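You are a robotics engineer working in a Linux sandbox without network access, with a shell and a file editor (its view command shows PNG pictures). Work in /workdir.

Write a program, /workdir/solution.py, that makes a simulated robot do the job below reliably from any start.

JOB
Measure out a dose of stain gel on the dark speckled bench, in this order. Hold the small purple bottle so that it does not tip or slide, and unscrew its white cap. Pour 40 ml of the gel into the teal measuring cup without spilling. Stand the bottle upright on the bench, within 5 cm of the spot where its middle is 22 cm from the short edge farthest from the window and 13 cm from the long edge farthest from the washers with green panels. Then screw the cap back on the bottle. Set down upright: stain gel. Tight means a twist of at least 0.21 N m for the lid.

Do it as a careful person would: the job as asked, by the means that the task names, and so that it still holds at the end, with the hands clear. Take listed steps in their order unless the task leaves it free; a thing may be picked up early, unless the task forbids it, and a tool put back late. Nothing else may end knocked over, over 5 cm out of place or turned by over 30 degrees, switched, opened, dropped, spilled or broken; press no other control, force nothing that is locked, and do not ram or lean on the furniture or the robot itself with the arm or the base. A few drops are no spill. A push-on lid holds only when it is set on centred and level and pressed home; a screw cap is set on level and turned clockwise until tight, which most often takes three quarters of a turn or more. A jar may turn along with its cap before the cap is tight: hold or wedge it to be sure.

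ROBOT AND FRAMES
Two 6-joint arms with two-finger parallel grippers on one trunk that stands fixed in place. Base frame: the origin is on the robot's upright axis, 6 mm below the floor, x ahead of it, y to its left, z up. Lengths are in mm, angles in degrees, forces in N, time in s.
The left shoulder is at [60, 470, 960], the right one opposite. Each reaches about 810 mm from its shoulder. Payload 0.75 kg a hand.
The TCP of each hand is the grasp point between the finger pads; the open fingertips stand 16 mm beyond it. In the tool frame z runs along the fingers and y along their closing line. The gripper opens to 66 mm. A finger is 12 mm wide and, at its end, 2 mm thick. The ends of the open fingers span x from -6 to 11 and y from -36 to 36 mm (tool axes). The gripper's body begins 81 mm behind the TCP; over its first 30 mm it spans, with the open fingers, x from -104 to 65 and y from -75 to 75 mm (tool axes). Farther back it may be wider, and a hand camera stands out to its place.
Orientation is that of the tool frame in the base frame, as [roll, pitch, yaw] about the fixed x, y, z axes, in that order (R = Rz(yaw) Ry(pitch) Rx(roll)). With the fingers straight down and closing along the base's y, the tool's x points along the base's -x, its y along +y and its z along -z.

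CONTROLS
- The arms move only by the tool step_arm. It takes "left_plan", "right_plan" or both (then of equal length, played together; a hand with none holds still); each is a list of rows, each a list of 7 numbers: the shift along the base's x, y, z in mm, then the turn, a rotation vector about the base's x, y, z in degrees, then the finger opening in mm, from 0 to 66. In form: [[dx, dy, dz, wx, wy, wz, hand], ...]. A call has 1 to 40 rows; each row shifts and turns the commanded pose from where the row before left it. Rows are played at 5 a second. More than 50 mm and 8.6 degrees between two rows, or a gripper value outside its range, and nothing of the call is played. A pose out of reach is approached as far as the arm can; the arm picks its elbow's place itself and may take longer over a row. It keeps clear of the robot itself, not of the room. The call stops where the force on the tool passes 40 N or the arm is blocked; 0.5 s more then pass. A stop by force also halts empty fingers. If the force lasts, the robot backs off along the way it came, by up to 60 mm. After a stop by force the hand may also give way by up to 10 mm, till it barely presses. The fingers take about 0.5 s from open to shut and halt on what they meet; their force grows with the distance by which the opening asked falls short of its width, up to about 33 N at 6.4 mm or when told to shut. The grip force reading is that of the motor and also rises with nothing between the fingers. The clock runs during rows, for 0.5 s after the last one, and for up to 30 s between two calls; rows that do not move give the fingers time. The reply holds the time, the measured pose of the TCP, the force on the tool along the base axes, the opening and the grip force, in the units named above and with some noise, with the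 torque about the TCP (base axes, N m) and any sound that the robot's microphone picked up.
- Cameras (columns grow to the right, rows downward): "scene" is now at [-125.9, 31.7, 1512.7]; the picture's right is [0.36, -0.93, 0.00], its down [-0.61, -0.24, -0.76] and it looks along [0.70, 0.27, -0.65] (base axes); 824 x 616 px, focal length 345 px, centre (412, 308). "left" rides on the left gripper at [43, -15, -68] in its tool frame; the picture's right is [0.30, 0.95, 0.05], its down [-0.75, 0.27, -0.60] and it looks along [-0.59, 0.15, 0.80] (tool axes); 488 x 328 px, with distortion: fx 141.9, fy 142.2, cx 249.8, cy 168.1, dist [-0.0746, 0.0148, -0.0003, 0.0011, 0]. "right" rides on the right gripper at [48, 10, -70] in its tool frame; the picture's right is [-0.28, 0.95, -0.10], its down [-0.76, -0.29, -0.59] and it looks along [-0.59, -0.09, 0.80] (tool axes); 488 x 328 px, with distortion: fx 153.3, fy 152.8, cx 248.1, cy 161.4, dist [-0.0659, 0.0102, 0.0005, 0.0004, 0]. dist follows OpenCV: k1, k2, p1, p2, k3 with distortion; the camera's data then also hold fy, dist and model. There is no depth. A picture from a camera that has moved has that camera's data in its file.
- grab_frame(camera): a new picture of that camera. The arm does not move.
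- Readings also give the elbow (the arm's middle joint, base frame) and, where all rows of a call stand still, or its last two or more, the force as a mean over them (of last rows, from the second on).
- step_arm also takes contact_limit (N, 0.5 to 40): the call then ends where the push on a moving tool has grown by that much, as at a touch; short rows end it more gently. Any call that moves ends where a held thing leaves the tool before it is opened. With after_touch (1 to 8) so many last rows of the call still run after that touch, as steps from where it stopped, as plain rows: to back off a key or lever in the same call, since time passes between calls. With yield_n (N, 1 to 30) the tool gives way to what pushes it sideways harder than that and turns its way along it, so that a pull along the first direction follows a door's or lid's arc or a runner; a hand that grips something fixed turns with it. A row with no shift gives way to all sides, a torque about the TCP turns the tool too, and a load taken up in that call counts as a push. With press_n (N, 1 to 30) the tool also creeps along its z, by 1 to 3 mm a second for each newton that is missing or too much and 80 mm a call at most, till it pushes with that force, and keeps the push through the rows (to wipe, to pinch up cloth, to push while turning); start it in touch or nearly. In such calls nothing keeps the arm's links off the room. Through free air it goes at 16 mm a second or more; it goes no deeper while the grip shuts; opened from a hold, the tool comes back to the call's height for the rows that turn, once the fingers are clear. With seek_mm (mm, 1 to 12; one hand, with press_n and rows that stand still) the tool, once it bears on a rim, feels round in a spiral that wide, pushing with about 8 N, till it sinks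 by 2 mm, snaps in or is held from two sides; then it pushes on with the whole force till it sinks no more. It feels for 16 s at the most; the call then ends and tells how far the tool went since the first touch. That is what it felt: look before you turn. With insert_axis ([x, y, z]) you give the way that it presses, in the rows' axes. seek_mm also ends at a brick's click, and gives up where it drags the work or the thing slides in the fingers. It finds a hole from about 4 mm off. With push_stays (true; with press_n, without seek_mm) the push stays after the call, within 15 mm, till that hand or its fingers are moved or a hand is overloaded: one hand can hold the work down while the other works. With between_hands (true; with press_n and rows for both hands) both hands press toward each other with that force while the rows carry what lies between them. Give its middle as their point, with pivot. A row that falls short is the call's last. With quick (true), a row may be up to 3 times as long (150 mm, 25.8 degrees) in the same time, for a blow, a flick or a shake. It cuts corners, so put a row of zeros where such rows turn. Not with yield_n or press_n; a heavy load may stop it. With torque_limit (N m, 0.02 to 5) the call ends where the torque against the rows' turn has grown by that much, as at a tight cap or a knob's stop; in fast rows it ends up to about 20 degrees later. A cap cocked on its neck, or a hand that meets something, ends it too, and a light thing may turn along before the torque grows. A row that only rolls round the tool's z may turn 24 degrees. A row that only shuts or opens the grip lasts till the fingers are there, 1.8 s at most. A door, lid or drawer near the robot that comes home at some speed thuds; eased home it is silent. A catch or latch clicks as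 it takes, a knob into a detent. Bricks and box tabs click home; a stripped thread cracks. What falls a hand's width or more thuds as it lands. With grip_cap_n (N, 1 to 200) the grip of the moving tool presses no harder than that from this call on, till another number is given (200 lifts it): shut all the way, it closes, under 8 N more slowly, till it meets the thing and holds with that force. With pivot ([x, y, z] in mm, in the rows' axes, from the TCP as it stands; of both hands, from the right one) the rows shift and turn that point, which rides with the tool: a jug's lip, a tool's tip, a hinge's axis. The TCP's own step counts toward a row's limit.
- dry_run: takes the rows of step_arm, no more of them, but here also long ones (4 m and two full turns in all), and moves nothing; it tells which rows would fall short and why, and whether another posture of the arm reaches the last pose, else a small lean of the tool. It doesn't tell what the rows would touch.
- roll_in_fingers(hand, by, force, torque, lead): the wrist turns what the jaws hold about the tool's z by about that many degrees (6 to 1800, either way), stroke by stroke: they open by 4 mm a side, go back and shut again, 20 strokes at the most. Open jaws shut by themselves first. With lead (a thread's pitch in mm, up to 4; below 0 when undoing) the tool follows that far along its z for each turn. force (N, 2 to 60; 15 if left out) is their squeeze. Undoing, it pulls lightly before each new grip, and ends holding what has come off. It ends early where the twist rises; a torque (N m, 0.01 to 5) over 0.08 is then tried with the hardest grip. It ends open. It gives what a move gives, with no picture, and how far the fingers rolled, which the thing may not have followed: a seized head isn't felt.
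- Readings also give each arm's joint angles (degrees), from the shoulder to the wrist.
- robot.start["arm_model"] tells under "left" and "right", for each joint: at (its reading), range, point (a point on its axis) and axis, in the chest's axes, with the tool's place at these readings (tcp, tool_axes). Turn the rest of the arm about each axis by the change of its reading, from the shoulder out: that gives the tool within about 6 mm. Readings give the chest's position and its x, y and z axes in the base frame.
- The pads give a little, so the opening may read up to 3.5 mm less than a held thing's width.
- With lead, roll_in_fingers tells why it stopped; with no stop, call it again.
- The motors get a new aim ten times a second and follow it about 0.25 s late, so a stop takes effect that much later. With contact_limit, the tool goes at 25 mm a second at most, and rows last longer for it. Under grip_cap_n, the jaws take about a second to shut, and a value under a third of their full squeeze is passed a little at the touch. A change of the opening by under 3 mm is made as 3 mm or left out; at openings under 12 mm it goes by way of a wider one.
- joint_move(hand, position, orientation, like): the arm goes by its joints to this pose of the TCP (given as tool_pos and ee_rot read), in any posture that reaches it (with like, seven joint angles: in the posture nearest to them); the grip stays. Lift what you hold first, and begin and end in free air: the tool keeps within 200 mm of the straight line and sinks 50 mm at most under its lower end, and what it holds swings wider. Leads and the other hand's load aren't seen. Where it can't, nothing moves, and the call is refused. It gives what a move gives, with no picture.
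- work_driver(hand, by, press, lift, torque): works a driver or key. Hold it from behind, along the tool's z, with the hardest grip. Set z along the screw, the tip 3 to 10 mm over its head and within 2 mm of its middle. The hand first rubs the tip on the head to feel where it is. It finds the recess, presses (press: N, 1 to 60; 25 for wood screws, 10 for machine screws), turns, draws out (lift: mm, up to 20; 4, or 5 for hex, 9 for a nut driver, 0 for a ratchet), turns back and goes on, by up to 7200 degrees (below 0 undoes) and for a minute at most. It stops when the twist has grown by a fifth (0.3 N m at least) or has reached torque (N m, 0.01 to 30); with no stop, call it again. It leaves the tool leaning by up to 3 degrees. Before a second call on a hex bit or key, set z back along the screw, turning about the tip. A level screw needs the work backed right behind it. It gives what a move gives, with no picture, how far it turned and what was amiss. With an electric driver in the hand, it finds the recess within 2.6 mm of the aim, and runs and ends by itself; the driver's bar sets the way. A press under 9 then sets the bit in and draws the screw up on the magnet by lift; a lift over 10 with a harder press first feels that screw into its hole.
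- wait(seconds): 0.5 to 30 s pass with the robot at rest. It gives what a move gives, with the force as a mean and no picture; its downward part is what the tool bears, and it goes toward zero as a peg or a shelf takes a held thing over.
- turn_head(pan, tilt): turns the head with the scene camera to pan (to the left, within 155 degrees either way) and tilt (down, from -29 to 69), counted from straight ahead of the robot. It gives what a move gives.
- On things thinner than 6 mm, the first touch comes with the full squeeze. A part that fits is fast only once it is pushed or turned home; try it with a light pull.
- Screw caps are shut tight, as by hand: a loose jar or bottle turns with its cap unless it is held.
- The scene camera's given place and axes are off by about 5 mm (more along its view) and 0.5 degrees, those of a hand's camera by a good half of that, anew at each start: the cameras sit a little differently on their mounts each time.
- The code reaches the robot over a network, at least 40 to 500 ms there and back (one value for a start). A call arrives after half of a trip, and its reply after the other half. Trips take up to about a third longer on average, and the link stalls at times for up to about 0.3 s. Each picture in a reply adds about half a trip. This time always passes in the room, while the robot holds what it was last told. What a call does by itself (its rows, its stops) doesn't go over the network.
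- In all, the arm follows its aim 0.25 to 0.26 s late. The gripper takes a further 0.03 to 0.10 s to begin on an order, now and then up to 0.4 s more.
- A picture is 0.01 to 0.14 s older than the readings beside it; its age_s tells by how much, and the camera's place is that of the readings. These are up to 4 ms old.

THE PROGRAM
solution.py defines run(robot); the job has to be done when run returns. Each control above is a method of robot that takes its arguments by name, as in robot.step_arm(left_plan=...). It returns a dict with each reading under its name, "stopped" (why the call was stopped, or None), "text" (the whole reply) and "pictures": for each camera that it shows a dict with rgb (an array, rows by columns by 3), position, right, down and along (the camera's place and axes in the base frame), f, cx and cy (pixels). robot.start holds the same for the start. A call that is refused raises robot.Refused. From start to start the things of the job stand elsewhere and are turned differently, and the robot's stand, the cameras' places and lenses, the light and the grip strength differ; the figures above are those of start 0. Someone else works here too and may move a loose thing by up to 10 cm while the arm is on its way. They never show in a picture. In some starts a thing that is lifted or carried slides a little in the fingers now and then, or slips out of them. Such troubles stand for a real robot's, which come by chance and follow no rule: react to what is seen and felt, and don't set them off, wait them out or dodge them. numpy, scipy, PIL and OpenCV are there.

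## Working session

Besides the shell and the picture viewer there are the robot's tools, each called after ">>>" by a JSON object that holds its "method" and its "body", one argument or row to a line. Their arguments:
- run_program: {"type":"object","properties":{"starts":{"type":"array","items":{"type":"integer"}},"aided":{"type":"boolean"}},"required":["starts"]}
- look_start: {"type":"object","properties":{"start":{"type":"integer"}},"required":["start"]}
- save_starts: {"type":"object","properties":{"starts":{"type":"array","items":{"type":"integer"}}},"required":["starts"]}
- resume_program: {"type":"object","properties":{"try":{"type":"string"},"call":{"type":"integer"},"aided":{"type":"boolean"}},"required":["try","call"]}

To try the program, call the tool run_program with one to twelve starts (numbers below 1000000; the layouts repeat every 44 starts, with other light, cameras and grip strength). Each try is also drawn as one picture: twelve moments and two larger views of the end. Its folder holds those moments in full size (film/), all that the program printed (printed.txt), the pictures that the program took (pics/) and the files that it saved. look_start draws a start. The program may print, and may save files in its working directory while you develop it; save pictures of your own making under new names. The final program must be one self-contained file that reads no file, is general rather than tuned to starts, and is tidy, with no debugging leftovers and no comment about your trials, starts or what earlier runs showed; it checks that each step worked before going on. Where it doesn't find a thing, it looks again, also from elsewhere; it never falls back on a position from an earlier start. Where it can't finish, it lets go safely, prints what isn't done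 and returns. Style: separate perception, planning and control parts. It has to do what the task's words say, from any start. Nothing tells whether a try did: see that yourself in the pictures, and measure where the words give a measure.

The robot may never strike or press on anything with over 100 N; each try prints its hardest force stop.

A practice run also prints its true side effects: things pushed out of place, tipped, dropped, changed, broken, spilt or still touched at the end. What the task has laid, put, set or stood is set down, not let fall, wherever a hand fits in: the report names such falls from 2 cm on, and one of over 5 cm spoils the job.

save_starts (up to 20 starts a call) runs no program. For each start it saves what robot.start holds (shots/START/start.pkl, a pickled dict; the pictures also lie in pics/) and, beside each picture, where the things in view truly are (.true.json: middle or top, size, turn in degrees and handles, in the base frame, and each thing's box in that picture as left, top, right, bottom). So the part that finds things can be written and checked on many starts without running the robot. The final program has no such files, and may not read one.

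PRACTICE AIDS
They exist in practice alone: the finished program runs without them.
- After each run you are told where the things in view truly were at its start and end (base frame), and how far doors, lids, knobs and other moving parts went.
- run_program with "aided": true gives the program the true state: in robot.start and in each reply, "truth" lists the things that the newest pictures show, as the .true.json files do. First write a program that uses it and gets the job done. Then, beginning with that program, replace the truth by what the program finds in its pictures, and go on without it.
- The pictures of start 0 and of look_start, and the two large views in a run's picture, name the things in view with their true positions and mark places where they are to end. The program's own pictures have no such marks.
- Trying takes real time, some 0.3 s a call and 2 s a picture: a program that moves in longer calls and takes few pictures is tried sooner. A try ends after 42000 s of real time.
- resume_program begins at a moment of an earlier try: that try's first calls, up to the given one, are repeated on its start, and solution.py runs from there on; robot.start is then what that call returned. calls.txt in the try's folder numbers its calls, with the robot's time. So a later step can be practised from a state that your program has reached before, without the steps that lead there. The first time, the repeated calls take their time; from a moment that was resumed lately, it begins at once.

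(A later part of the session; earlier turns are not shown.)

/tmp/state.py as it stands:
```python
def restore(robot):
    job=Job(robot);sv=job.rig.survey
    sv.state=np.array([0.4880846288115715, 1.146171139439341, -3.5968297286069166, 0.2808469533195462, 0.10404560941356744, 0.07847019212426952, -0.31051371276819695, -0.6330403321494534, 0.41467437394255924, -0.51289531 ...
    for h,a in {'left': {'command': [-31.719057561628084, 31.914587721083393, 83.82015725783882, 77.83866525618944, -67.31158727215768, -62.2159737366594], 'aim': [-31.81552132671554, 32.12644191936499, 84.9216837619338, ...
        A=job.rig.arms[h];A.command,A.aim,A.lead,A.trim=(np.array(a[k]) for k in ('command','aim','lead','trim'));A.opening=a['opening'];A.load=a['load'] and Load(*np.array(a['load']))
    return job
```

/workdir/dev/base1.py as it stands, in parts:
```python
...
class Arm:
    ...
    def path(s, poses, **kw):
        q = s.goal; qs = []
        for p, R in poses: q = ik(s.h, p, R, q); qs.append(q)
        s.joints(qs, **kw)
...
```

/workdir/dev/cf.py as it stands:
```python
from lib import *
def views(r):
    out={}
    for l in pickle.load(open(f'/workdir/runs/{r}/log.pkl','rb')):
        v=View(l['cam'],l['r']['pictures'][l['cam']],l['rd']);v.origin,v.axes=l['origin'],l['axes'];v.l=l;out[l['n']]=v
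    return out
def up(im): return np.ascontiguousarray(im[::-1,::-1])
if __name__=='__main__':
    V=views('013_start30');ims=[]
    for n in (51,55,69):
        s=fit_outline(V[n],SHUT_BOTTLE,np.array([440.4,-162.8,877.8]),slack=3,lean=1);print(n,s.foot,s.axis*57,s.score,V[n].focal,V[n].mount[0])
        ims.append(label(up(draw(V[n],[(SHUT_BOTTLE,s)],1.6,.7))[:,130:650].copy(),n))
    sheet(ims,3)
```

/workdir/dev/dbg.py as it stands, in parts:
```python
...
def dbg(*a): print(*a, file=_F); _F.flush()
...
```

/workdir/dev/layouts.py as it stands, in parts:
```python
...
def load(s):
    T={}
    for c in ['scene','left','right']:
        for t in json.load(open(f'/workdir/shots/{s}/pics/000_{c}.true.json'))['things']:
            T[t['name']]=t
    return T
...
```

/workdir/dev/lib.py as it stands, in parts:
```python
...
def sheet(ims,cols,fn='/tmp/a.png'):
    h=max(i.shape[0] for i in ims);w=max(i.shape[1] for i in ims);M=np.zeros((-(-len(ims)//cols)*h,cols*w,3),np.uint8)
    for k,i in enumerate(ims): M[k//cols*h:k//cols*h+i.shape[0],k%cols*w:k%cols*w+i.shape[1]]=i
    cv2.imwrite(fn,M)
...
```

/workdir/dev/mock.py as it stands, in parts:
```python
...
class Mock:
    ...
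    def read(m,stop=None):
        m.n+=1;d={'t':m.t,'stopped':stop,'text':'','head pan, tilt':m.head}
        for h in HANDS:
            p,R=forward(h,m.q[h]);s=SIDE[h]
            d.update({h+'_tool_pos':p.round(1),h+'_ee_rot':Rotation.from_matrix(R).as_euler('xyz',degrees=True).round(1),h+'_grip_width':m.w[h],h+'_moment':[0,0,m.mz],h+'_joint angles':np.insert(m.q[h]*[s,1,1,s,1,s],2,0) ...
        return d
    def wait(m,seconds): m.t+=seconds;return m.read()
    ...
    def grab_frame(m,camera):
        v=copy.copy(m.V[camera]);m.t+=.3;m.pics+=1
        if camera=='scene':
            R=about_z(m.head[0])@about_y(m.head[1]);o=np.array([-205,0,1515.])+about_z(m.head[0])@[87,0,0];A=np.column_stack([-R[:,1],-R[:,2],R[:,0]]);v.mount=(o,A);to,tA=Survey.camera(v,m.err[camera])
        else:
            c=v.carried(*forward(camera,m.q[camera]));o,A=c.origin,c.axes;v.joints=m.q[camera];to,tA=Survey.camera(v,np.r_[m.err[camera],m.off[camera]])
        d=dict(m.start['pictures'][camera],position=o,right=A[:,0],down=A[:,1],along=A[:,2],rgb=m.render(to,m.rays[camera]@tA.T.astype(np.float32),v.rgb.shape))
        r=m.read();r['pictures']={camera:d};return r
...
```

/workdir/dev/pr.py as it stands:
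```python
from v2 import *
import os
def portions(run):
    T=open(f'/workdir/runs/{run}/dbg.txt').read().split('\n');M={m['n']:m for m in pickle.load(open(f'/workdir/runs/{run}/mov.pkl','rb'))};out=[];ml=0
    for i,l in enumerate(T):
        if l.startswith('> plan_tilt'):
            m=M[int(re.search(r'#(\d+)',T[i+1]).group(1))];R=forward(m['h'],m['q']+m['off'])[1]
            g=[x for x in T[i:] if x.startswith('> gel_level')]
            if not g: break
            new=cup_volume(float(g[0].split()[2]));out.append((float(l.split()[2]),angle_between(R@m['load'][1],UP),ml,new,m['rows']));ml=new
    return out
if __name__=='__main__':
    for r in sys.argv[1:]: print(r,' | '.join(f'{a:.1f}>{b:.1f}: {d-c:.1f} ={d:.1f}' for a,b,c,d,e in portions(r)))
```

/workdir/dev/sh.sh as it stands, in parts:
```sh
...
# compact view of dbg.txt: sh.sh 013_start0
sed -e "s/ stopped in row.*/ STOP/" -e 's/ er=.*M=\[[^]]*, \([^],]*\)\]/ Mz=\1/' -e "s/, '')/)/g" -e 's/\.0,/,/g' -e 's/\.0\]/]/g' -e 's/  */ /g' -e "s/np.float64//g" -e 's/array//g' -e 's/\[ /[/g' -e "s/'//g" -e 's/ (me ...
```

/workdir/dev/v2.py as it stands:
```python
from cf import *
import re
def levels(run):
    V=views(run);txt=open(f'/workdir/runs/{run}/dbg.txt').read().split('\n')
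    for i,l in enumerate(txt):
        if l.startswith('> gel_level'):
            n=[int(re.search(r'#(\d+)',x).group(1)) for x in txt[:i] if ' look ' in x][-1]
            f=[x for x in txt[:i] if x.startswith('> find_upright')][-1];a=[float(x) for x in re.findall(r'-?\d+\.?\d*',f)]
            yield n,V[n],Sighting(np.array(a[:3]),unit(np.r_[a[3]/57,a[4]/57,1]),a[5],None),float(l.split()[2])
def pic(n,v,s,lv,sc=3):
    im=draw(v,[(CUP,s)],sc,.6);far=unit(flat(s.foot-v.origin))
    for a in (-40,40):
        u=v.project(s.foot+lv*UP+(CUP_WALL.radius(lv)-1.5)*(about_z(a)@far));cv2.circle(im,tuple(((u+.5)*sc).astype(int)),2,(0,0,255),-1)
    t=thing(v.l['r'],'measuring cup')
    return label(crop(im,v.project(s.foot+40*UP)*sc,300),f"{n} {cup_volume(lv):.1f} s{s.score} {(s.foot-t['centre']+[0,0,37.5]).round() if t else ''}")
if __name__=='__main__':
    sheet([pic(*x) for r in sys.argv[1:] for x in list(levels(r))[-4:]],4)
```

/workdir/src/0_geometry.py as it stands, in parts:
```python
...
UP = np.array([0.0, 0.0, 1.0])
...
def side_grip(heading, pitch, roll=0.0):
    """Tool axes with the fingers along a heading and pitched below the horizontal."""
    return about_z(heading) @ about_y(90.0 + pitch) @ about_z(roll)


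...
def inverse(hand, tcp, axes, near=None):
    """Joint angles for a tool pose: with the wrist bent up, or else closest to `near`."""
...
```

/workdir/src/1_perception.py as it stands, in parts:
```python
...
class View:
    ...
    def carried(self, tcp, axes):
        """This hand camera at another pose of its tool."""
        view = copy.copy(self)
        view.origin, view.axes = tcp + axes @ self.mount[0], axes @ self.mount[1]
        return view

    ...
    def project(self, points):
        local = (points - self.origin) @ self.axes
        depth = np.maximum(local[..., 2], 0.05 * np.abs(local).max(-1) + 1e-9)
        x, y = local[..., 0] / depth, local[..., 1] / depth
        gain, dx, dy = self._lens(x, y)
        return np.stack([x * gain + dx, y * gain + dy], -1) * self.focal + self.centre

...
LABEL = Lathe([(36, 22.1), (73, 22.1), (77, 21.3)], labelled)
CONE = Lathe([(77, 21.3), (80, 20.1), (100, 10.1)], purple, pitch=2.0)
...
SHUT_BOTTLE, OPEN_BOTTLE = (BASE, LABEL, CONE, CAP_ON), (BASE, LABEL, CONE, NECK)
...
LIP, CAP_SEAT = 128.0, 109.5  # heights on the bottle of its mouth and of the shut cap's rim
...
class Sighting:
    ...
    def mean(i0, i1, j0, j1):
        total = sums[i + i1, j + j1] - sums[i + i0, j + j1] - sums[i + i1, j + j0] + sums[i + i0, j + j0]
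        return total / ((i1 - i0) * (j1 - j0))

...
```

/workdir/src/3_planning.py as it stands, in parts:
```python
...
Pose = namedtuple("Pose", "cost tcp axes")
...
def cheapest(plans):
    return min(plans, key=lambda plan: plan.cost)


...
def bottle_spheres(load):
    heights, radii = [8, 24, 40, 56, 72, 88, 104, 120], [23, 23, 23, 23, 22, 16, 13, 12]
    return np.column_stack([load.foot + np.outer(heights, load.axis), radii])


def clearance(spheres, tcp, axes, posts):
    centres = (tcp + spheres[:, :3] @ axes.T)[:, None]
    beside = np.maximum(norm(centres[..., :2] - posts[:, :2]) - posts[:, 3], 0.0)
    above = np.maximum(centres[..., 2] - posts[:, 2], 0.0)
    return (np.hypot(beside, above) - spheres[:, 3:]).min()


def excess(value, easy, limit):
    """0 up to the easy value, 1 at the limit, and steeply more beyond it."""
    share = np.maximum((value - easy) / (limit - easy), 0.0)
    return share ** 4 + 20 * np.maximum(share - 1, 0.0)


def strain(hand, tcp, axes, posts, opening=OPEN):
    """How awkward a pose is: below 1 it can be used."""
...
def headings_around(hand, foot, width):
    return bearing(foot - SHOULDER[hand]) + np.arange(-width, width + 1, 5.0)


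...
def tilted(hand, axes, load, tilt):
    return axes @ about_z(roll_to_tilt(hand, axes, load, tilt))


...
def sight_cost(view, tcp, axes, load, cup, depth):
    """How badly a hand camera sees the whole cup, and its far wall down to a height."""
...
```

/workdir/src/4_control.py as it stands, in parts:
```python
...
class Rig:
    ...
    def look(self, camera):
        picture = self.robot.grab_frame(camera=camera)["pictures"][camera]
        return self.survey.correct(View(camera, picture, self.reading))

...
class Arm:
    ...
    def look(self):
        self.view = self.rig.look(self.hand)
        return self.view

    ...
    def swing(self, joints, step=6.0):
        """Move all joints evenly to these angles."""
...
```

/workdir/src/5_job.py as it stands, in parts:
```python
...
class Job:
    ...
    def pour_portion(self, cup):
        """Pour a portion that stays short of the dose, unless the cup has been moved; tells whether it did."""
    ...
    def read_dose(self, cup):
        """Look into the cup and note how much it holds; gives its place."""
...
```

View /tmp/a.png

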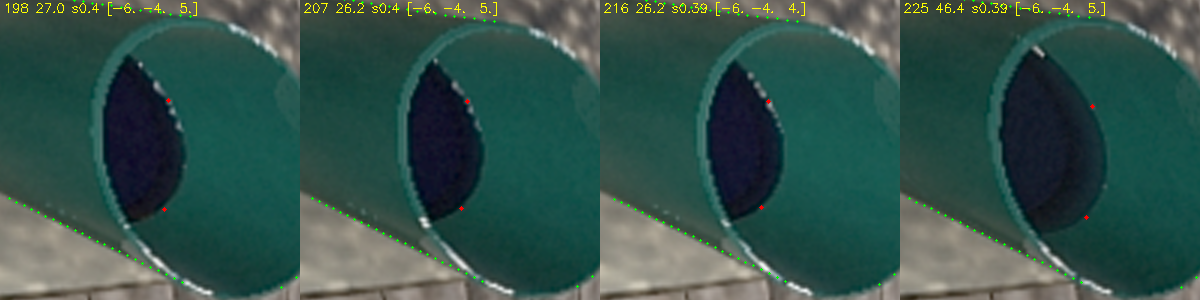

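```bash
cd /workdir/dev; cat > /tmp/x.py <<'E'
import sys; sys.path.insert(0,'/workdir/dev')
from v2 import *
sheet([pic(*x) for r,a in (('022_start32',2),('022_start38',2),('022_start36',1)) for x in list(levels(r))[a:a+4]],4)
E
python /tmp/x.py; grep -n -A95 "#199 step" ../runs/022_start33/dbg.txt | grep "step\(1[0-9]\|2[0-9]\|3 \)\|track\|content" | cut -c1-200 | head -16
```

```text
379-> track S([ 491.3 -105.9 1018.8] [  9. -52.] 0.51) 
385-  #203 step19 t=353.8 r p=[ 503.2 -170.9 1000.9] e=[-1.5 -0.4 -0.9] er=[-0.2  0.3  0.6] F=[0.4 0.9 0.8] M=[-0.02, -0.33, -0.04] w=41.8 g=32.5 q=[ 44.  17. 119.  34. -48.  68.]  
393-> track S([ 488.3 -191.9 1042.7] [  6.8 -52. ] 0.47) 
397-> content_after 24.50 
401-> track S([ 492.4 -109.8 1019. ] [  9.  -52.1] 0.52) 
407-  #212 step20 t=371.0 r p=[ 501.9 -169.2 1000.6] e=[-2.6  1.5 -1.1] er=[ 0.  -0.1  0.6] F=[-3.2 -2.7  1.9] M=[-0.01, -0.45, -0.06] w=41.8 g=32.4 q=[ 44.  17. 119.  34. -49.  71.]  
415-> track S([ 489.5 -190.  1040.8] [  6.2 -52.1] 0.46) 
419-> content_after 13.75 
423-> track S([ 492.1 -111.  1018.4] [  8.9 -52.3] 0.52) 
427-  #220 step3 t=383.1 r p=[ 504.  -169.3 1003.1] e=[-0.9  1.1  1.9] er=[ 0.6 -0.1  0.5] F=[2.2 0.8 5.1] M=[-0.13, 0.39, 0.05] w=41.8 g=31.9 q=[ 44.  17. 119.  34. -49.  46.]  
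429-  #221 step21 t=388.1 r p=[ 502.9 -169.2  999.6] e=[-2.   1.2 -1.5] er=[-0.   0.1  0.4] F=[-1.8 -2.1  2.2] M=[-0.07, -0.15, -0.01] w=41.8 g=32.5 q=[ 44.  17. 119.  35. -49.  72.]  
437-> track S([ 491.6 -192.  1044.2] [  5.3 -52.2] 0.44) 
441-> content_after 14.75 
448-  #226 step23 t=401.6 r p=[ 437.8 -162.  1043.9] e=[-6.8 -2.8 -9.5] er=[-0.4  4.3  0.9] F=[0.6 2.2 3.9] M=[-0.04, 0.03, -0.15] w=41.5 g=32.3 q=[ 30.   0. 124. -55. -32.  47.]  
451-> track S([ 432.8 -163.8  973.1] [ 3.3 -0.3] 0.52) 
456-> track S([ 446.3 -157.2  916.8] [-0.  -0.4] 0.51) 
```

View /tmp/a.png

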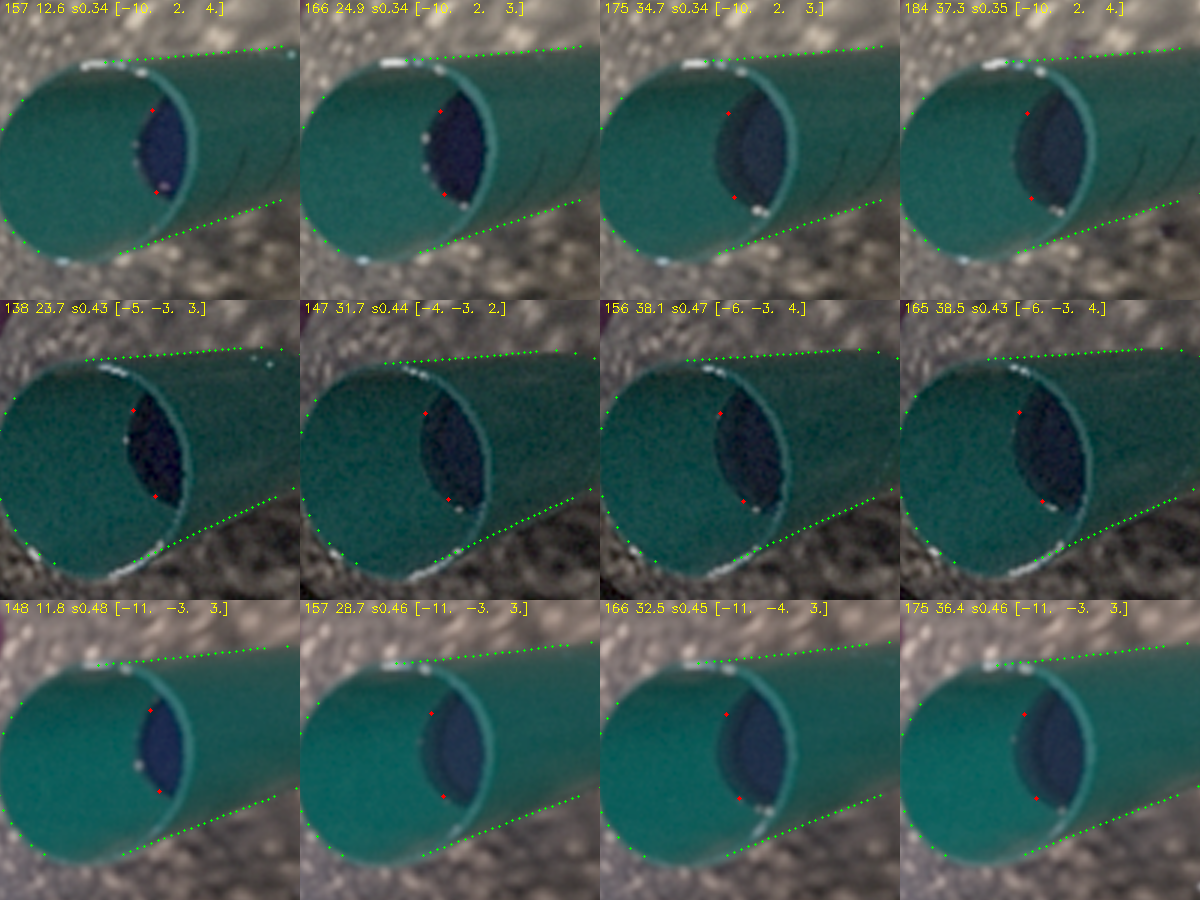

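```bash
cd /workdir/dev; cat > /tmp/x.py <<'E'
import sys; sys.path.insert(0,'/workdir/dev')
from pr import *
import glob
allv=[]
for d in sorted(glob.glob('/workdir/runs/0*')):
    r=os.path.basename(d)
    if int(r[:3])<14: continue
    try: P=portions(r)
    except Exception as e: continue
    allv+= [p[3] for p in P]
    if any(24.5<p[3]<30 for p in P): print(r,' | '.join(f'{b:.1f}:{d:.1f}' for a,b,c,d,e in P if d>1))
print(np.histogram(allv,np.arange(4,48,1.5))[0], np.arange(4,48,1.5))
ims=[]
for n,v,s,lv in list(levels('022_start33'))[-4:]:
    u=v.project(s.foot+30*UP).astype(int); c=v.rgb[u[1]-37:u[1]+38,u[0]-37:u[0]+38].astype(float)
    c=np.clip(c*2.6,0,255).astype(np.uint8); ims.append(cv2.resize(c[...,::-1],None,fx=4,fy=4,interpolation=cv2.INTER_CUBIC))
cv2.imwrite('/tmp/a.png',np.hstack(ims))
E
python /tmp/x.py
```

```text
018_start11 94.8:21.2 | 94.9:30.0 | 95.0:33.0 | 95.4:33.8 | 96.0:37.7 | 95.4:38.1
018_start16 87.2:9.3 | 91.5:27.0 | 92.2:38.1
018_start30 86.8:12.2 | 90.6:27.0 | 91.8:36.0 | 91.0:37.3 | 90.9:36.8 | 91.0:37.3 | 90.9:39.0
018_start34 87.6:10.9 | 91.4:25.8 | 92.1:38.1
019_start11 94.3:17.9 | 95.0:28.7 | 96.0:35.1 | 96.2:36.4 | 96.1:37.7 | 95.8:38.5
019_start12 94.3:14.2 | 94.6:27.9 | 94.8:31.7 | 95.9:36.0 | 96.0:37.7 | 95.2:36.4 | 96.3:37.7 | 95.8:39.0
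019_start14 87.0:8.5 | 92.9:29.1 | 93.6:41.6
019_start35 94.5:19.9 | 94.9:28.7 | 95.7:34.7 | 95.9:35.5 | 95.5:36.8 | 96.2:38.5
019_start42 94.7:27.5 | 94.2:33.8 | 95.7:39.8
019_start8 87.0:13.8 | 90.3:26.2 | 91.4:39.0
020_start15 87.0:13.8 | 90.6:29.1 | 91.4:37.3 | 90.6:37.7 | 90.2:39.0
020_start17 88.4:6.1 | 95.1:27.5 | 95.9:39.8
020_start19 87.0:8.5 | 91.8:27.9 | 91.9:38.1 | 91.3:37.7 | 91.5:39.0
020_start25 87.1:6.5 | 92.9:25.8 | 94.2:40.3
020_start27 94.2:24.9 | 94.6:36.0 | 94.2:37.3 | 94.2:37.3 | 94.6:38.5
020_start8 86.7:13.0 | 90.4:28.7 | 90.6:36.8 | 90.7:39.0
022_start32 92.3:12.6 | 94.5:24.9 | 95.1:34.7 | 95.6:37.3 | 96.1:39.8
022_start33 91.4:27.0 | 90.5:26.2 | 93.0:26.2 | 94.7:46.4
022_start36 84.7:11.8 | 88.2:28.7 | 88.3:32.5 | 88.9:36.4 | 88.5:37.7 | 88.0:38.5 | 87.5:38.1 | 87.5:38.5 | 87.6:39.0
022_start37 91.8:11.4 | 94.2:26.2 | 94.9:32.1 | 95.4:36.4 | 96.4:40.3
022_start40 85.3:12.2 | 88.5:24.9 | 89.9:36.4 | 89.1:37.3 | 89.6:38.1 | 89.7:39.0
022_start41 85.2:14.6 | 87.6:26.2 | 88.3:33.8 | 87.9:35.5 | 88.2:36.8 | 87.9:37.7 | 87.3:37.7 | 87.3:38.1 | 87.6:38.1 | 87.7:38.5 | 87.5:39.4
022_start42 92.2:10.9 | 94.2:27.5 | 95.1:35.1 | 95.7:39.4
[ 0  2  0  5  5  8  5  1  1  2  3  5  2  5  7  8  6  5 12  9  8 24 45 36  6  3  0  0  1] [ 4.   5.5  7.   8.5 10.  11.5 13.  14.5 16.  17.5 19.  20.5 22.  23.5 25.  26.5 28.  29.5 31.  32.5 34.  35.5 37.  38.5 40.  41.5 43.  44.5 46.  47.5]
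```

View /tmp/a.png

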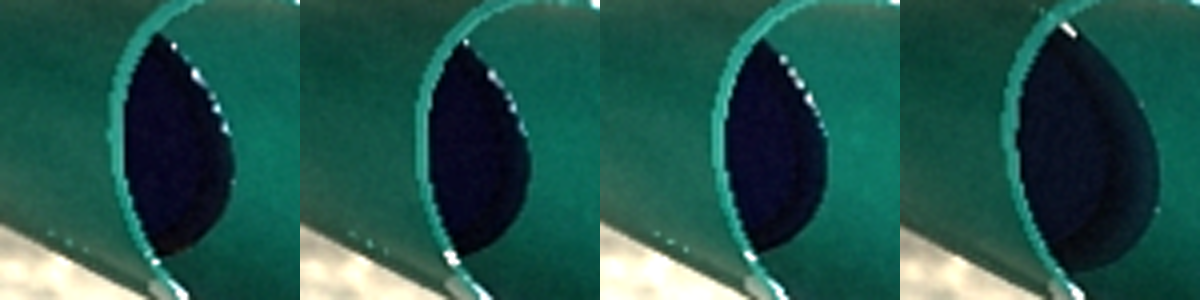

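```bash
cd /workdir; sed -n '200,226p' runs/022_start33/calls.txt | cut -c1-90; cp solution.py /tmp/solution_dbg.py; cat > solution.py <<'E'
import numpy as np, cv2
def run(robot):
    for i in range(3):
        p = robot.grab_frame(camera="right")["pictures"]["right"]
        cv2.imwrite(f"again{i}.png", np.asarray(p["rgb"])[..., ::-1])
        robot.wait(seconds=10)
E
```

```text
200 346.6 s grab_frame
201 347.2 s grab_frame
202 349.2 s step_arm
203 353.8 s step_arm
204 356.1 s step_arm
205 357.7 s step_arm
206 360.2 s step_arm
207 360.5 s grab_frame
208 363.2 s step_arm
209 363.5 s grab_frame
210 364.1 s grab_frame
211 366.1 s step_arm
212 371.0 s step_arm
213 373.2 s step_arm
214 374.8 s step_arm
215 377.4 s step_arm
216 377.7 s grab_frame
217 380.4 s step_arm
218 380.7 s grab_frame
219 381.3 s grab_frame
220 383.1 s step_arm
221 388.1 s step_arm
222 390.6 s step_arm
223 392.2 s step_arm
224 394.7 s step_arm
225 395.0 s grab_frame
226 401.6 s step_arm
```

>>> {"method": "resume_program", "body": {
  "try": "022_start33",
  "call": 215,
  "aided": true
}}

```text
start 33: the program ran to its end; ended at 411 s after 6 calls; force stops 0; side effects: stain bottle tipped; stain bottle is still touched; stain bottle/cap is still touched; picture: runs/023_start33/film.png
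truly, at the start (base frame, mm): stain gel bottle middle [535.0, -135.0, 950.0], turned 179.0 degrees; measuring cup middle [520.0, -234.0, 924.0], turned -21.0 degrees; folding bench top top [1157.0, 81.0, 886.0], turned -3.0 degrees; dolly peg middle [369.0, 411.0, 897.0], turned -3.0 degrees; dolly peg middle [368.0, 385.0, 897.0], turned -3.0 degrees; dolly peg middle [367.0, 359.0, 897.0], turned -3.0 degrees; spray bottle trigger middle [588.0, 416.0, 1112.0], turned to -0.0 degrees (shut 0.0, open 20.0); dolly peg middle [366.0, 333.0, 897.0], turned -3.0 degrees; lid middle [535.0, -135.0, 1008.0], turned -107.0 degrees; peg tray middle [419.0, 357.0, 904.0], turned -3.0 degrees; dolly peg middle [364.0, 307.0, 897.0], turned -3.0 degrees; dolly peg middle [474.0, 406.0, 897.0], turned 177.0 degrees; dolly peg middle [473.0, 380.0, 897.0], turned 177.0 degrees; dolly peg middle [472.0, 354.0, 897.0], turned 177.0 degrees; dolly peg middle [470.0, 328.0, 897.0], turned 177.0 degrees; dolly peg middle [469.0, 302.0, 897.0], turned 177.0 degrees
truly, at the end (base frame, mm): stain gel bottle middle [499.0, -244.0, 1065.0], turned 103.0 degrees; measuring cup middle [520.0, -234.0, 924.0], turned -21.0 degrees; folding bench top top [1157.0, 81.0, 886.0], turned -3.0 degrees; lid middle [468.0, 473.0, 1202.0], turned -158.0 degrees; spray bottle trigger middle [588.0, 416.0, 1112.0], turned to -0.0 degrees (shut 0.0, open 20.0); spray bottle middle [625.0, 418.0, 1021.0], turned 2.0 degrees; dolly peg middle [474.0, 406.0, 897.0], turned 177.0 degrees; dolly peg middle [473.0, 380.0, 897.0], turned 177.0 degrees; dolly peg middle [472.0, 354.0, 897.0], turned 177.0 degrees; dolly peg middle [369.0, 411.0, 897.0], turned -3.0 degrees; lid middle [702.0, 268.0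, 1077.0], turned 15.0 degrees; peg tray middle [419.0, 357.0, 904.0], turned -3.0 degrees; dolly peg middle [368.0, 385.0, 897.0], turned -3.0 degrees; dolly peg middle [470.0, 328.0, 897.0], turned 177.0 degrees; dolly peg middle [367.0, 359.0, 897.0], turned -3.0 degrees; dolly peg middle [469.0, 302.0, 897.0], turned 177.0 degrees
truly, parts that move: spray bottle trigger turns from 0 (shut) to 20 (open) degrees: -0 at the start, -0 to -0 on the way, -0 at the end; blank card drawer slides from 0 (shut) to 300 (open) mm: 0 at the start, 0 to 0 on the way, 0 at the end
```

```bash
cd /workdir/dev; cp /tmp/solution_dbg.py ../solution.py; ls ../runs/023_start33; cat > /tmp/x.py <<'E'
import sys; sys.path.insert(0,'/workdir/dev')
from pr import *
ims=[]
n,v,s,lv=list(levels('022_start33'))[-2]
u=v.project(s.foot+30*UP).astype(int)
for rgb in [v.rgb]+[cv2.imread(f'/workdir/runs/023_start33/again{i}.png')[...,::-1] for i in range(3)]:
    c=rgb[u[1]-37:u[1]+38,u[0]-37:u[0]+38].astype(float)
    c=np.clip(c*2.6,0,255).astype(np.uint8); ims.append(cv2.resize(c[...,::-1],None,fx=4,fy=4,interpolation=cv2.INTER_CUBIC))
cv2.imwrite('/tmp/a.png',np.hstack(ims))
E
python /tmp/x.py
```

```text
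again0.png
again1.png
again2.png
calls.txt
film
film.png
pics
printed.txt
solution.py
```

View /tmp/a.png

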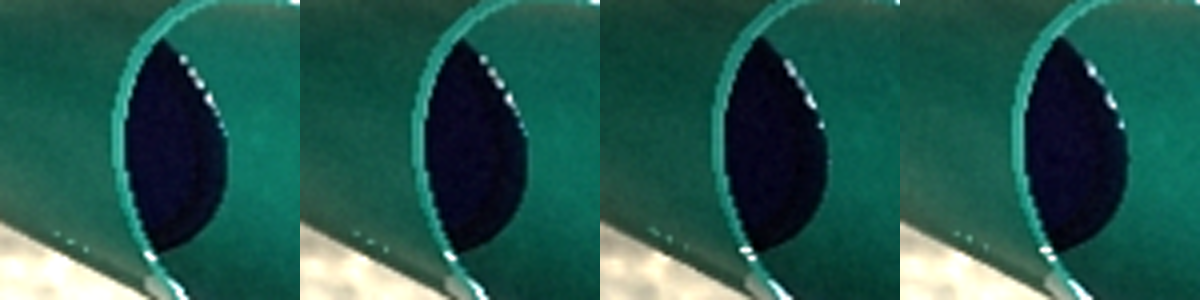

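```bash
cd /workdir; cat > solution.py <<'E'
import numpy as np, cv2
def show(r):
    for t in r.get("truth") or []:
        if t["name"] == "stain gel bottle": print(r["t"], t["centre"], t["tilt"], r.get("right_joint angles"))
def run(robot):
    show(robot.start)
    for i in range(2):
        r = robot.grab_frame(camera="right"); r.setdefault("t", 0); show(r)
        cv2.imwrite(f"again{i}.png", np.asarray(r["pictures"]["right"]["rgb"])[..., ::-1])
        robot.wait(seconds=2)
E
```

```text
(no output)
```

>>> {"method": "resume_program", "body": {
  "try": "022_start33",
  "call": 212,
  "aided": true
}}

```text
start 33: the program ran to its end; ended at 378 s after 4 calls; force stops 0; side effects: stain bottle tipped; stain bottle is still touched; stain bottle/cap is still touched; picture: runs/024_start33/film.png
truly, at the start (base frame, mm): stain gel bottle middle [535.0, -135.0, 950.0], turned 179.0 degrees; measuring cup middle [520.0, -234.0, 924.0], turned -21.0 degrees; folding bench top top [1157.0, 81.0, 886.0], turned -3.0 degrees; dolly peg middle [369.0, 411.0, 897.0], turned -3.0 degrees; dolly peg middle [368.0, 385.0, 897.0], turned -3.0 degrees; dolly peg middle [367.0, 359.0, 897.0], turned -3.0 degrees; spray bottle trigger middle [588.0, 416.0, 1112.0], turned to -0.0 degrees (shut 0.0, open 20.0); dolly peg middle [366.0, 333.0, 897.0], turned -3.0 degrees; lid middle [535.0, -135.0, 1008.0], turned -107.0 degrees; peg tray middle [419.0, 357.0, 904.0], turned -3.0 degrees; dolly peg middle [364.0, 307.0, 897.0], turned -3.0 degrees; dolly peg middle [474.0, 406.0, 897.0], turned 177.0 degrees; dolly peg middle [473.0, 380.0, 897.0], turned 177.0 degrees; dolly peg middle [472.0, 354.0, 897.0], turned 177.0 degrees; dolly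 peg middle [470.0, 328.0, 897.0], turned 177.0 degrees; dolly peg middle [469.0, 302.0, 897.0], turned 177.0 degrees
truly, at the end (base frame, mm): stain gel bottle middle [503.0, -162.0, 1000.0], turned -157.0 degrees; measuring cup middle [520.0, -234.0, 924.0], turned -21.0 degrees; folding bench top top [1157.0, 81.0, 886.0], turned -3.0 degrees; lid middle [469.0, 473.0, 1202.0], turned -158.0 degrees; spray bottle trigger middle [588.0, 416.0, 1112.0], turned to -0.0 degrees (shut 0.0, open 20.0); detergent pod middle [618.0, 56.0, 900.0], turned 51.0 degrees; spray bottle middle [625.0, 418.0, 1021.0], turned 2.0 degrees; detergent pod middle [580.0, 92.0, 900.0], turned 47.0 degrees; dolly peg middle [474.0, 406.0, 897.0], turned 177.0 degrees; detergent pod middle [651.0, 92.0, 900.0], turned 54.0 degrees; dolly peg middle [473.0, 380.0, 897.0], turned 177.0 degrees; pod tub middle [632.0, 114.0, 909.0], turned 50.0 degrees; dolly peg middle [472.0, 354.0, 897.0], turned 177.0 degrees; dolly peg middle [369.0, 411.0, 897.0], turned -3.0 degrees; yellow cleaning cloth middle [385.0, 120.0, 887.0], its own corners [[460.0, 13.0, 888.0], [475.0, 210.0, 888.0], [317.0, 225.0, 887.0], [301.0, 28.0, 887.0]], 100% lying open; lid middle [702.0, 268.0, 1077.0], turned 15.0 degrees
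truly, parts that move: spray bottle trigger turns from 0 (shut) to 20 (open) degrees: -0 at the start, -0 to -0 on the way, -0 at the end; blank card drawer slides from 0 (shut) to 300 (open) mm: 0 at the start, 0 to 0 on the way, 0 at the end
371.0 [503.0, -162.0, 1000.0] 93 [44.5, 17.3, 0.0, 119.5, 34.3, -49.2, 70.6]
0 [503.0, -162.0, 1000.0] 93 None
0 [503.0, -162.0, 1000.0] 93 None
```

>>> {"method": "resume_program", "body": {
  "try": "022_start33",
  "call": 194,
  "aided": true
}}

```text
start 33: the program ran to its end; ended at 343 s after 4 calls; force stops 0; side effects: stain bottle tipped; stain bottle is still touched; stain bottle/cap is still touched; picture: runs/025_start33/film.png
truly, at the start (base frame, mm): stain gel bottle middle [535.0, -135.0, 950.0], turned 179.0 degrees; measuring cup middle [520.0, -234.0, 924.0], turned -21.0 degrees; folding bench top top [1157.0, 81.0, 886.0], turned -3.0 degrees; dolly peg middle [369.0, 411.0, 897.0], turned -3.0 degrees; dolly peg middle [368.0, 385.0, 897.0], turned -3.0 degrees; dolly peg middle [367.0, 359.0, 897.0], turned -3.0 degrees; spray bottle trigger middle [588.0, 416.0, 1112.0], turned to -0.0 degrees (shut 0.0, open 20.0); dolly peg middle [366.0, 333.0, 897.0], turned -3.0 degrees; lid middle [535.0, -135.0, 1008.0], turned -107.0 degrees; peg tray middle [419.0, 357.0, 904.0], turned -3.0 degrees; dolly peg middle [364.0, 307.0, 897.0], turned -3.0 degrees; dolly peg middle [474.0, 406.0, 897.0], turned 177.0 degrees; dolly peg middle [473.0, 380.0, 897.0], turned 177.0 degrees; dolly peg middle [472.0, 354.0, 897.0], turned 177.0 degrees; dolly peg middle [470.0, 328.0, 897.0], turned 177.0 degrees; dolly peg middle [469.0, 302.0, 897.0], turned 177.0 degrees
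truly, at the end (base frame, mm): stain gel bottle middle [502.0, -161.0, 1001.0], turned -164.0 degrees; measuring cup middle [520.0, -234.0, 924.0], turned -21.0 degrees; folding bench top top [1157.0, 81.0, 886.0], turned -3.0 degrees; lid middle [469.0, 473.0, 1202.0], turned -158.0 degrees; spray bottle trigger middle [588.0, 416.0, 1112.0], turned to -0.0 degrees (shut 0.0, open 20.0); detergent pod middle [618.0, 56.0, 900.0], turned 51.0 degrees; spray bottle middle [625.0, 418.0, 1021.0], turned 2.0 degrees; detergent pod middle [580.0, 92.0, 900.0], turned 47.0 degrees; dolly peg middle [474.0, 406.0, 897.0], turned 177.0 degrees; detergent pod middle [651.0, 92.0, 900.0], turned 54.0 degrees; dolly peg middle [473.0, 380.0, 897.0], turned 177.0 degrees; pod tub middle [632.0, 114.0, 909.0], turned 50.0 degrees; dolly peg middle [472.0, 354.0, 897.0], turned 177.0 degrees; yellow cleaning cloth middle [385.0, 120.0, 887.0], its own corners [[460.0, 13.0, 888.0], [475.0, 210.0, 888.0], [317.0, 225.0, 887.0], [301.0, 28.0, 887.0]], 100% lying open; dolly peg middle [369.0, 411.0, 897.0], turned -3.0 degrees; lid middle [702.0, 268.0, 1077.0], turned 15.0 degrees
truly, parts that move: spray bottle trigger turns from 0 (shut) to 20 (open) degrees: -0 at the start, -0 to -0 on the way, -0 at the end; blank card drawer slides from 0 (shut) to 300 (open) mm: 0 at the start, 0 to 0 on the way, 0 at the end
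336.7 [502.0, -161.0, 1001.0] 92 [44.6, 17.2, 0.0, 119.4, 34.3, -48.9, 69.0]
0 [502.0, -161.0, 1001.0] 92 None
0 [502.0, -161.0, 1001.0] 92 None
```

```bash
cd /workdir; cp /tmp/solution_dbg.py solution.py; ls runs/024_start33/film runs/024_start33/pics; python - <<'E'
import cv2, numpy as np
ims=[cv2.imread(f'runs/{r}_start33/again0.png') for r in ('025','024')]
f=[cv2.imread(f'runs/{r}_start33/film.png') for r in ('025','024')]
print(f[0].shape)
cv2.imwrite('/tmp/a.png',np.hstack(ims)); cv2.imwrite('/tmp/b.png',cv2.resize(f[1],None,fx=.55,fy=.55,interpolation=cv2.INTER_AREA))
E
```

```text
runs/024_start33/film:
00_0s.png
01_19s.png
02_44s.png
03_66s.png
04_92s.png
05_114s.png
06_148s.png
07_176s.png
08_228s.png
09_273s.png
10_339s.png
11_378s.png

runs/024_start33/pics:
250_right.json
250_right.png
252_right.json
252_right.png
(1000, 1280, 3)
```

View /tmp/a.png

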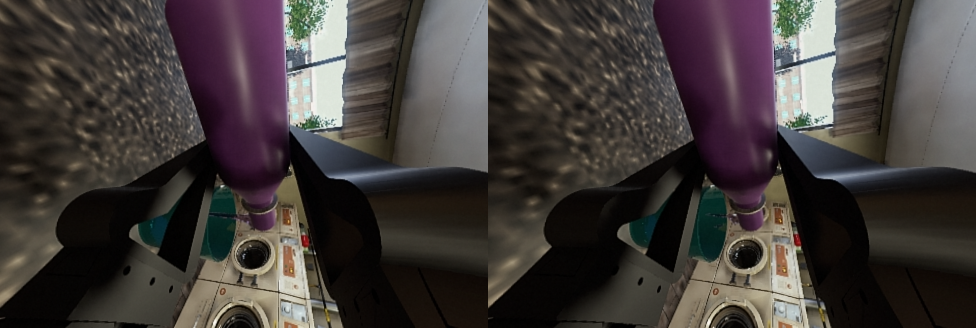

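View /tmp/b.png

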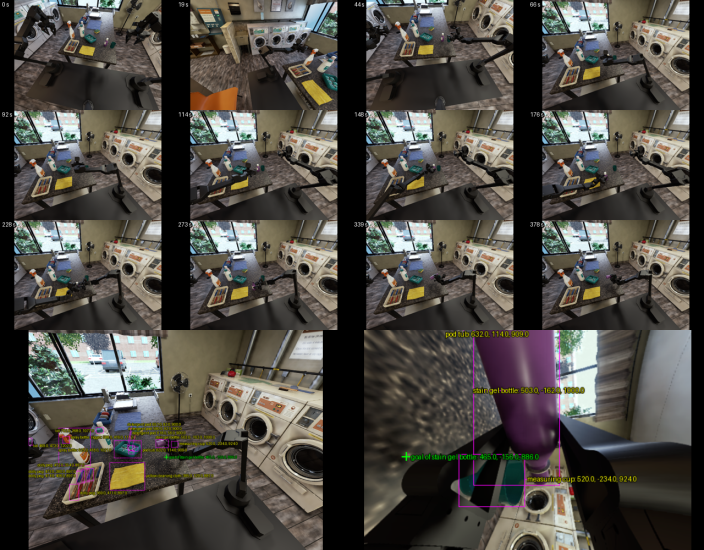

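```bash
cd /workdir; python - <<'E'
import cv2, numpy as np
ims=[cv2.imread(f'runs/{r}_start33/again{i}.png')[190:245,195:275] for r in ('025','024') for i in (0,1)]
cv2.imwrite('/tmp/a.png',cv2.resize(np.clip(np.hstack(ims)*1.6,0,255).astype(np.uint8),None,fx=4,fy=4,interpolation=cv2.INTER_CUBIC))
E
```

```text
(no output)
```

View /tmp/a.png

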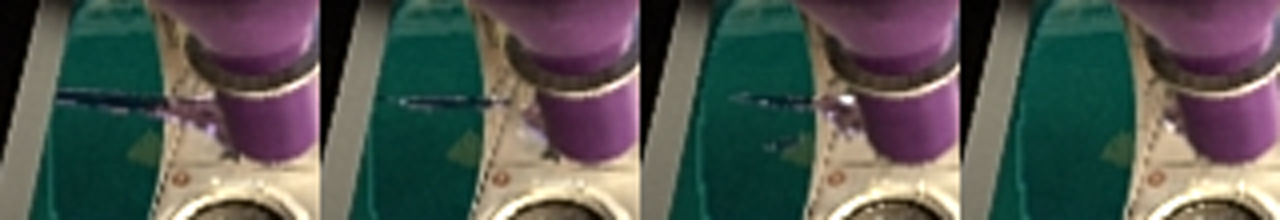

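```bash
cd /workdir/dev; cat mk.sh; python res.py 022_start33 215; grep -n "find_bench_corner" ../runs/022_start33/dbg.txt | tail -1; cat > /tmp/exp.py <<'E'

def steep(hand, view, load, cup, posts, tilt):
    best=[]
    for pitch in (30.,40.,50.,60.):
        for heading in headings_around(hand, cup, 30)[::2]:
            axes = tilted(hand, side_grip(heading, pitch), load, tilt)
            for h,dx,dy in itertools.product((200,230,260),(-30,0,30),(-30,0,30)):
                tcp = cup + [dx,dy,h] - axes @ view.mount[0]
                c = sight_cost(view.carried(tcp, axes), tcp, axes, load, cup, 0)+excess(clearance(bottle_spheres(load), tcp, axes, posts), 40, 10)+strain(hand,tcp,axes,posts,42.)+np.hypot(dx,dy)/200
                best.append(Pose(c,tcp,axes))
    return cheapest(best)

def run(robot):
    job=restore(robot); job.holder,job.turner=job.rig.arms['right'],job.rig.arms['left']
    sc=job.scene; sc.clutter=np.zeros((0,3)); sc.shapes['bottle']=OPEN_BOTTLE; arm=job.holder
    cup=np.array([514.1,-238.1,891.5]); job.tilt=93.; job.poured=26.
    arm.look()
    p=steep('right',arm.view,arm.load,cup,sc.posts,68.); dbg('steep',p.cost,p.tcp)
    arm.swing(inverse('right',p.tcp,p.axes),step=3); arm.look()
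    for tilt in (91.5,93.2):
        globals()['plan_tilt']=lambda *a: tilt
        job.pour_portion(cup); cup=job.read_dose(cup); print(job.tilt,job.poured)
E
cd ..; sh dev/mk.sh /tmp/state.py /tmp/exp.py; python -c "import ast;ast.parse(open('solution.py').read())"
```

```text
#!/bin/sh
# usage: mk.sh experiment.py...   -> solution.py with debugging
cd /workdir && cat src/[0-5]*.py "$@" dev/dbg.py > solution.py && python -c "import ast;ast.parse(open('solution.py').read())"
135:> find_bench_corner [ 232.9 -284.9  887.4] 
```

>>> {"method": "resume_program", "body": {
  "try": "022_start33",
  "call": 215,
  "aided": true
}}

```text
start 33: the program ran to its end; ended at 420 s after 22 calls; force stops 0; side effects: stain bottle tipped; stain bottle is still touched; stain bottle/cap is still touched; picture: runs/026_start33/film.png
truly, at the start (base frame, mm): stain gel bottle middle [535.0, -135.0, 950.0], turned 179.0 degrees; measuring cup middle [520.0, -234.0, 924.0], turned -21.0 degrees; folding bench top top [1157.0, 81.0, 886.0], turned -3.0 degrees; dolly peg middle [369.0, 411.0, 897.0], turned -3.0 degrees; dolly peg middle [368.0, 385.0, 897.0], turned -3.0 degrees; dolly peg middle [367.0, 359.0, 897.0], turned -3.0 degrees; spray bottle trigger middle [588.0, 416.0, 1112.0], turned to -0.0 degrees (shut 0.0, open 20.0); dolly peg middle [366.0, 333.0, 897.0], turned -3.0 degrees; lid middle [535.0, -135.0, 1008.0], turned -107.0 degrees; peg tray middle [419.0, 357.0, 904.0], turned -3.0 degrees; dolly peg middle [364.0, 307.0, 897.0], turned -3.0 degrees; dolly peg middle [474.0, 406.0, 897.0], turned 177.0 degrees; dolly peg middle [473.0, 380.0, 897.0], turned 177.0 degrees; dolly peg middle [472.0, 354.0, 897.0], turned 177.0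 degrees; dolly peg middle [470.0, 328.0, 897.0], turned 177.0 degrees; dolly peg middle [469.0, 302.0, 897.0], turned 177.0 degrees
truly, at the end (base frame, mm): stain gel bottle middle [513.0, -246.0, 1045.0], turned 103.0 degrees; measuring cup middle [520.0, -234.0, 924.0], turned -21.0 degrees; folding bench top top [1157.0, 81.0, 886.0], turned -3.0 degrees; lid middle [468.0, 473.0, 1202.0], turned -158.0 degrees; spray bottle trigger middle [588.0, 416.0, 1112.0], turned to -0.0 degrees (shut 0.0, open 20.0); spray bottle middle [625.0, 418.0, 1021.0], turned 2.0 degrees; dolly peg middle [474.0, 406.0, 897.0], turned 177.0 degrees; dolly peg middle [473.0, 380.0, 897.0], turned 177.0 degrees; dolly peg middle [472.0, 354.0, 897.0], turned 177.0 degrees; dolly peg middle [369.0, 411.0, 897.0], turned -3.0 degrees; lid middle [702.0, 268.0, 1077.0], turned 15.0 degrees; peg tray middle [419.0, 357.0, 904.0], turned -3.0 degrees; dolly peg middle [368.0, 385.0, 897.0], turned -3.0 degrees; dolly peg middle [470.0, 328.0, 897.0], turned 177.0 degrees; dolly peg middle [367.0, 359.0, 897.0], turned -3.0 degrees; dolly peg middle [469.0, 302.0, 897.0], turned 177.0 degrees
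truly, parts that move: spray bottle trigger turns from 0 (shut) to 20 (open) degrees: -0 at the start, -0 to -0 on the way, -0 at the end
solution.py:922: RuntimeWarning: divide by zero encountered in scalar divide
  blur = 1.0 / norm(view.project(wall + 21 * UP) - view.project(wall + 20 * UP))
91.23993925254213 26.609031489046952
92.6809636528802 42.89399670457014
```

```bash
cd /workdir/dev; grep steep ../runs/026_start33/dbg.txt; cat > /tmp/x.py <<'E'
import sys; sys.path.insert(0,'/workdir/dev')
from pr import *
V=views('026_start33'); cup=np.array([514.1,-238.1,891.5])
vs=[V[sorted(V)[1]]]+[v for n,v,s,l in levels('026_start33')]
ims=[]
for v in vs:
    u=v.project(cup+40*UP).astype(int); c=np.pad(v.rgb,((60,60),(60,60),(0,0)))[u[1]+10:u[1]+110,u[0]+10:u[0]+110].astype(float)
    c=np.clip(c*2.4,0,255).astype(np.uint8); ims.append(cv2.resize(c[...,::-1],None,fx=4,fy=4,interpolation=cv2.INTER_CUBIC))
cv2.imwrite('/tmp/a.png',np.hstack(ims))
E
python /tmp/x.py
```

```text
steep 1.1410554450444352 [ 550.4 -253.3 1050.9]
```

View /tmp/a.png

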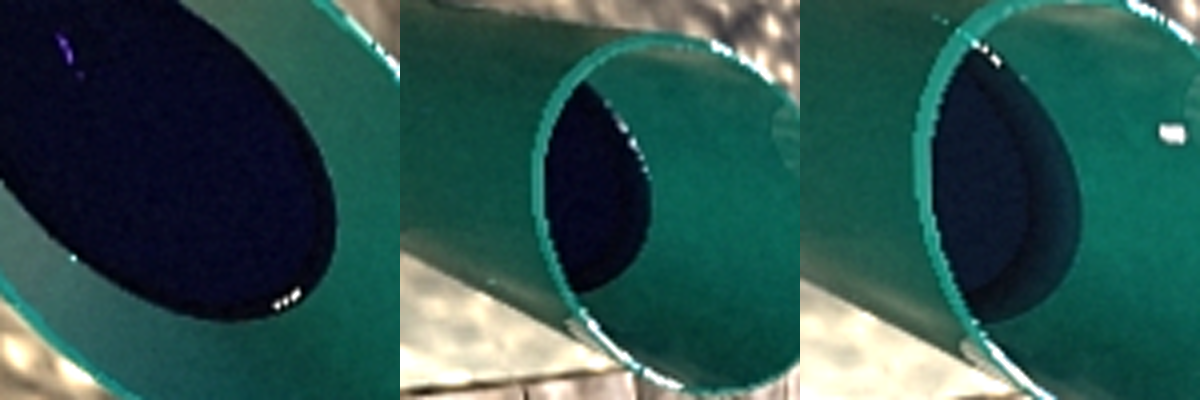

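```bash
cd /workdir/dev; cat > t_fl5.py <<'E'
from pr import *
import glob
from scipy.optimize import brentq, minimize
if not os.path.exists('/tmp/por5.pkl'):
    D={}
    for d in sorted(glob.glob('/workdir/runs/0*')):
        r=os.path.basename(d)
        if not (18<=int(r[:3])<=22 or int(r[:3])>26): continue
        try: D[r]=portions(r)
        except Exception: pass
    pickle.dump(D,open('/tmp/por5.pkl','wb'))
D=pickle.load(open('/tmp/por5.pkl','rb'))
heights,heads=np.arange(2.5,LIP,1.),np.arange(-5,60.,.5)
radii=np.interp(heights,*np.vstack([LABEL.profile[:2],CONE.profile]).T)-1.2
import functools
@functools.lru_cache(None)
def vols(tilt):
    slope=np.radians(90-tilt)
    s=np.clip(((LIP-heights)*np.tan(slope)-radii[-1]+heads[:,None]/np.cos(slope))/radii,-1,1)
    return (radii**2*(np.arccos(-s)+s*np.sqrt(1-s**2))).sum(1)/1000
def out(c,t,p):
    v=vols(round(t-p[3],2))*p[2];l=c
    for _ in range(20): l=l-p[0]*max(np.interp(l,v,heads),0)**p[1]/20
    return c-l
def errs(p,runs):
    E={}
    for r in runs:
        P=D[r]
        for k,(a,t,c,d,_) in enumerate(P[:-1]):
            if d-c<5: continue
            try: c0=brentq(lambda x:out(x,t,p)-(d-c),0,200,xtol=.01)
            except ValueError: c0=200
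            left=c0-(d-c);tot=d
            for a2,t2,c2,d2,_ in P[k+1:]:
                o=out(left,t2,p);left-=o;tot+=o
            E[r,k]=(tot-P[-1][3],d)
    return E
if __name__=='__main__':
    runs=[r for r in D if r!='022_start33' and D[r]]
    def rep(p):
        e=np.array(list(errs(p,runs).values()));print(np.round(p,2).tolist(),len(e),[(round(e[m,0].mean(),1),round(e[m,0].std(),1),round(e[m,0].min(),1),round(e[m,0].max(),1)) for m in (e[:,1]<18,(e[:,1]>=18)&(e[:,1]<30),e[:,1]>=30)],errs(p,['022_start33']))
    rep([4,1,1,0])
    for free,p0 in (([0],[4,1,1,0]),([0,1],[3,1.2,1,0]),([0,1,2],[3,1.2,1,0]),([0,1,3],[3,1.2,1,1])):
        def full(x):
            p=np.array(p0,float);p[free]=x;return p
        res=minimize(lambda x:np.mean([e[0]**2 for e in errs(full(x),runs).values()]),np.array(p0,float)[free],method='Nelder-Mead',options=dict(xatol=.02,fatol=.02,initial_simplex=np.array(p0,float)[free]*(1+.2*np.vstack([np.zeros(len(free)),np.eye(len(free))]))))
        rep(full(res.x))
E
timeout 550 python t_fl5.py | sed 's/np.float64//g'
```

```text
[4, 1, 1, 0] 103 [((-3.3), (4.3), (-14.9), (4.4)), ((-3.9), (3.2), (-11.3), (5.6)), ((-0.7), (2.2), (-5.5), (4.2))] {('022_start33', 2): ((5.087294391524743), (27.029539100723408))}
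[3.3, 1.0, 1.0, 0.0] 103 [((-1.8), (4.2), (-12.6), (5.4)), ((-1.3), (3.4), (-8.0), (9.1)), ((0.8), (3.0), (-4.2), (8.3))] {('022_start33', 2): ((9.28654899802693), (27.029539100723408))}
[0.53, 1.91, 1.0, 0.0] 103 [((-0.2), (4.0), (-9.6), (7.5)), ((-1.7), (3.2), (-8.6), (7.4)), ((1.6), (2.2), (-2.3), (7.0))] {('022_start33', 2): ((3.354251898027165), (27.029539100723408))}
[0.32, 2.09, 0.96, 0.0] 103 [((-0.7), (3.8), (-9.1), (6.6)), ((-1.6), (3.2), (-8.6), (6.6)), ((1.8), (2.2), (-2.4), (6.9))] {('022_start33', 2): ((2.6478885628793947), (27.029539100723408))}
[3.18, 1.12, 1.0, 6.43] 103 [((-1.0), (3.0), (-7.2), (7.9)), ((-0.6), (2.5), (-6.3), (4.3)), ((1.1), (1.8), (-2.4), (5.5))] {('022_start33', 2): ((7.511365909259943), (27.029539100723408))}
```

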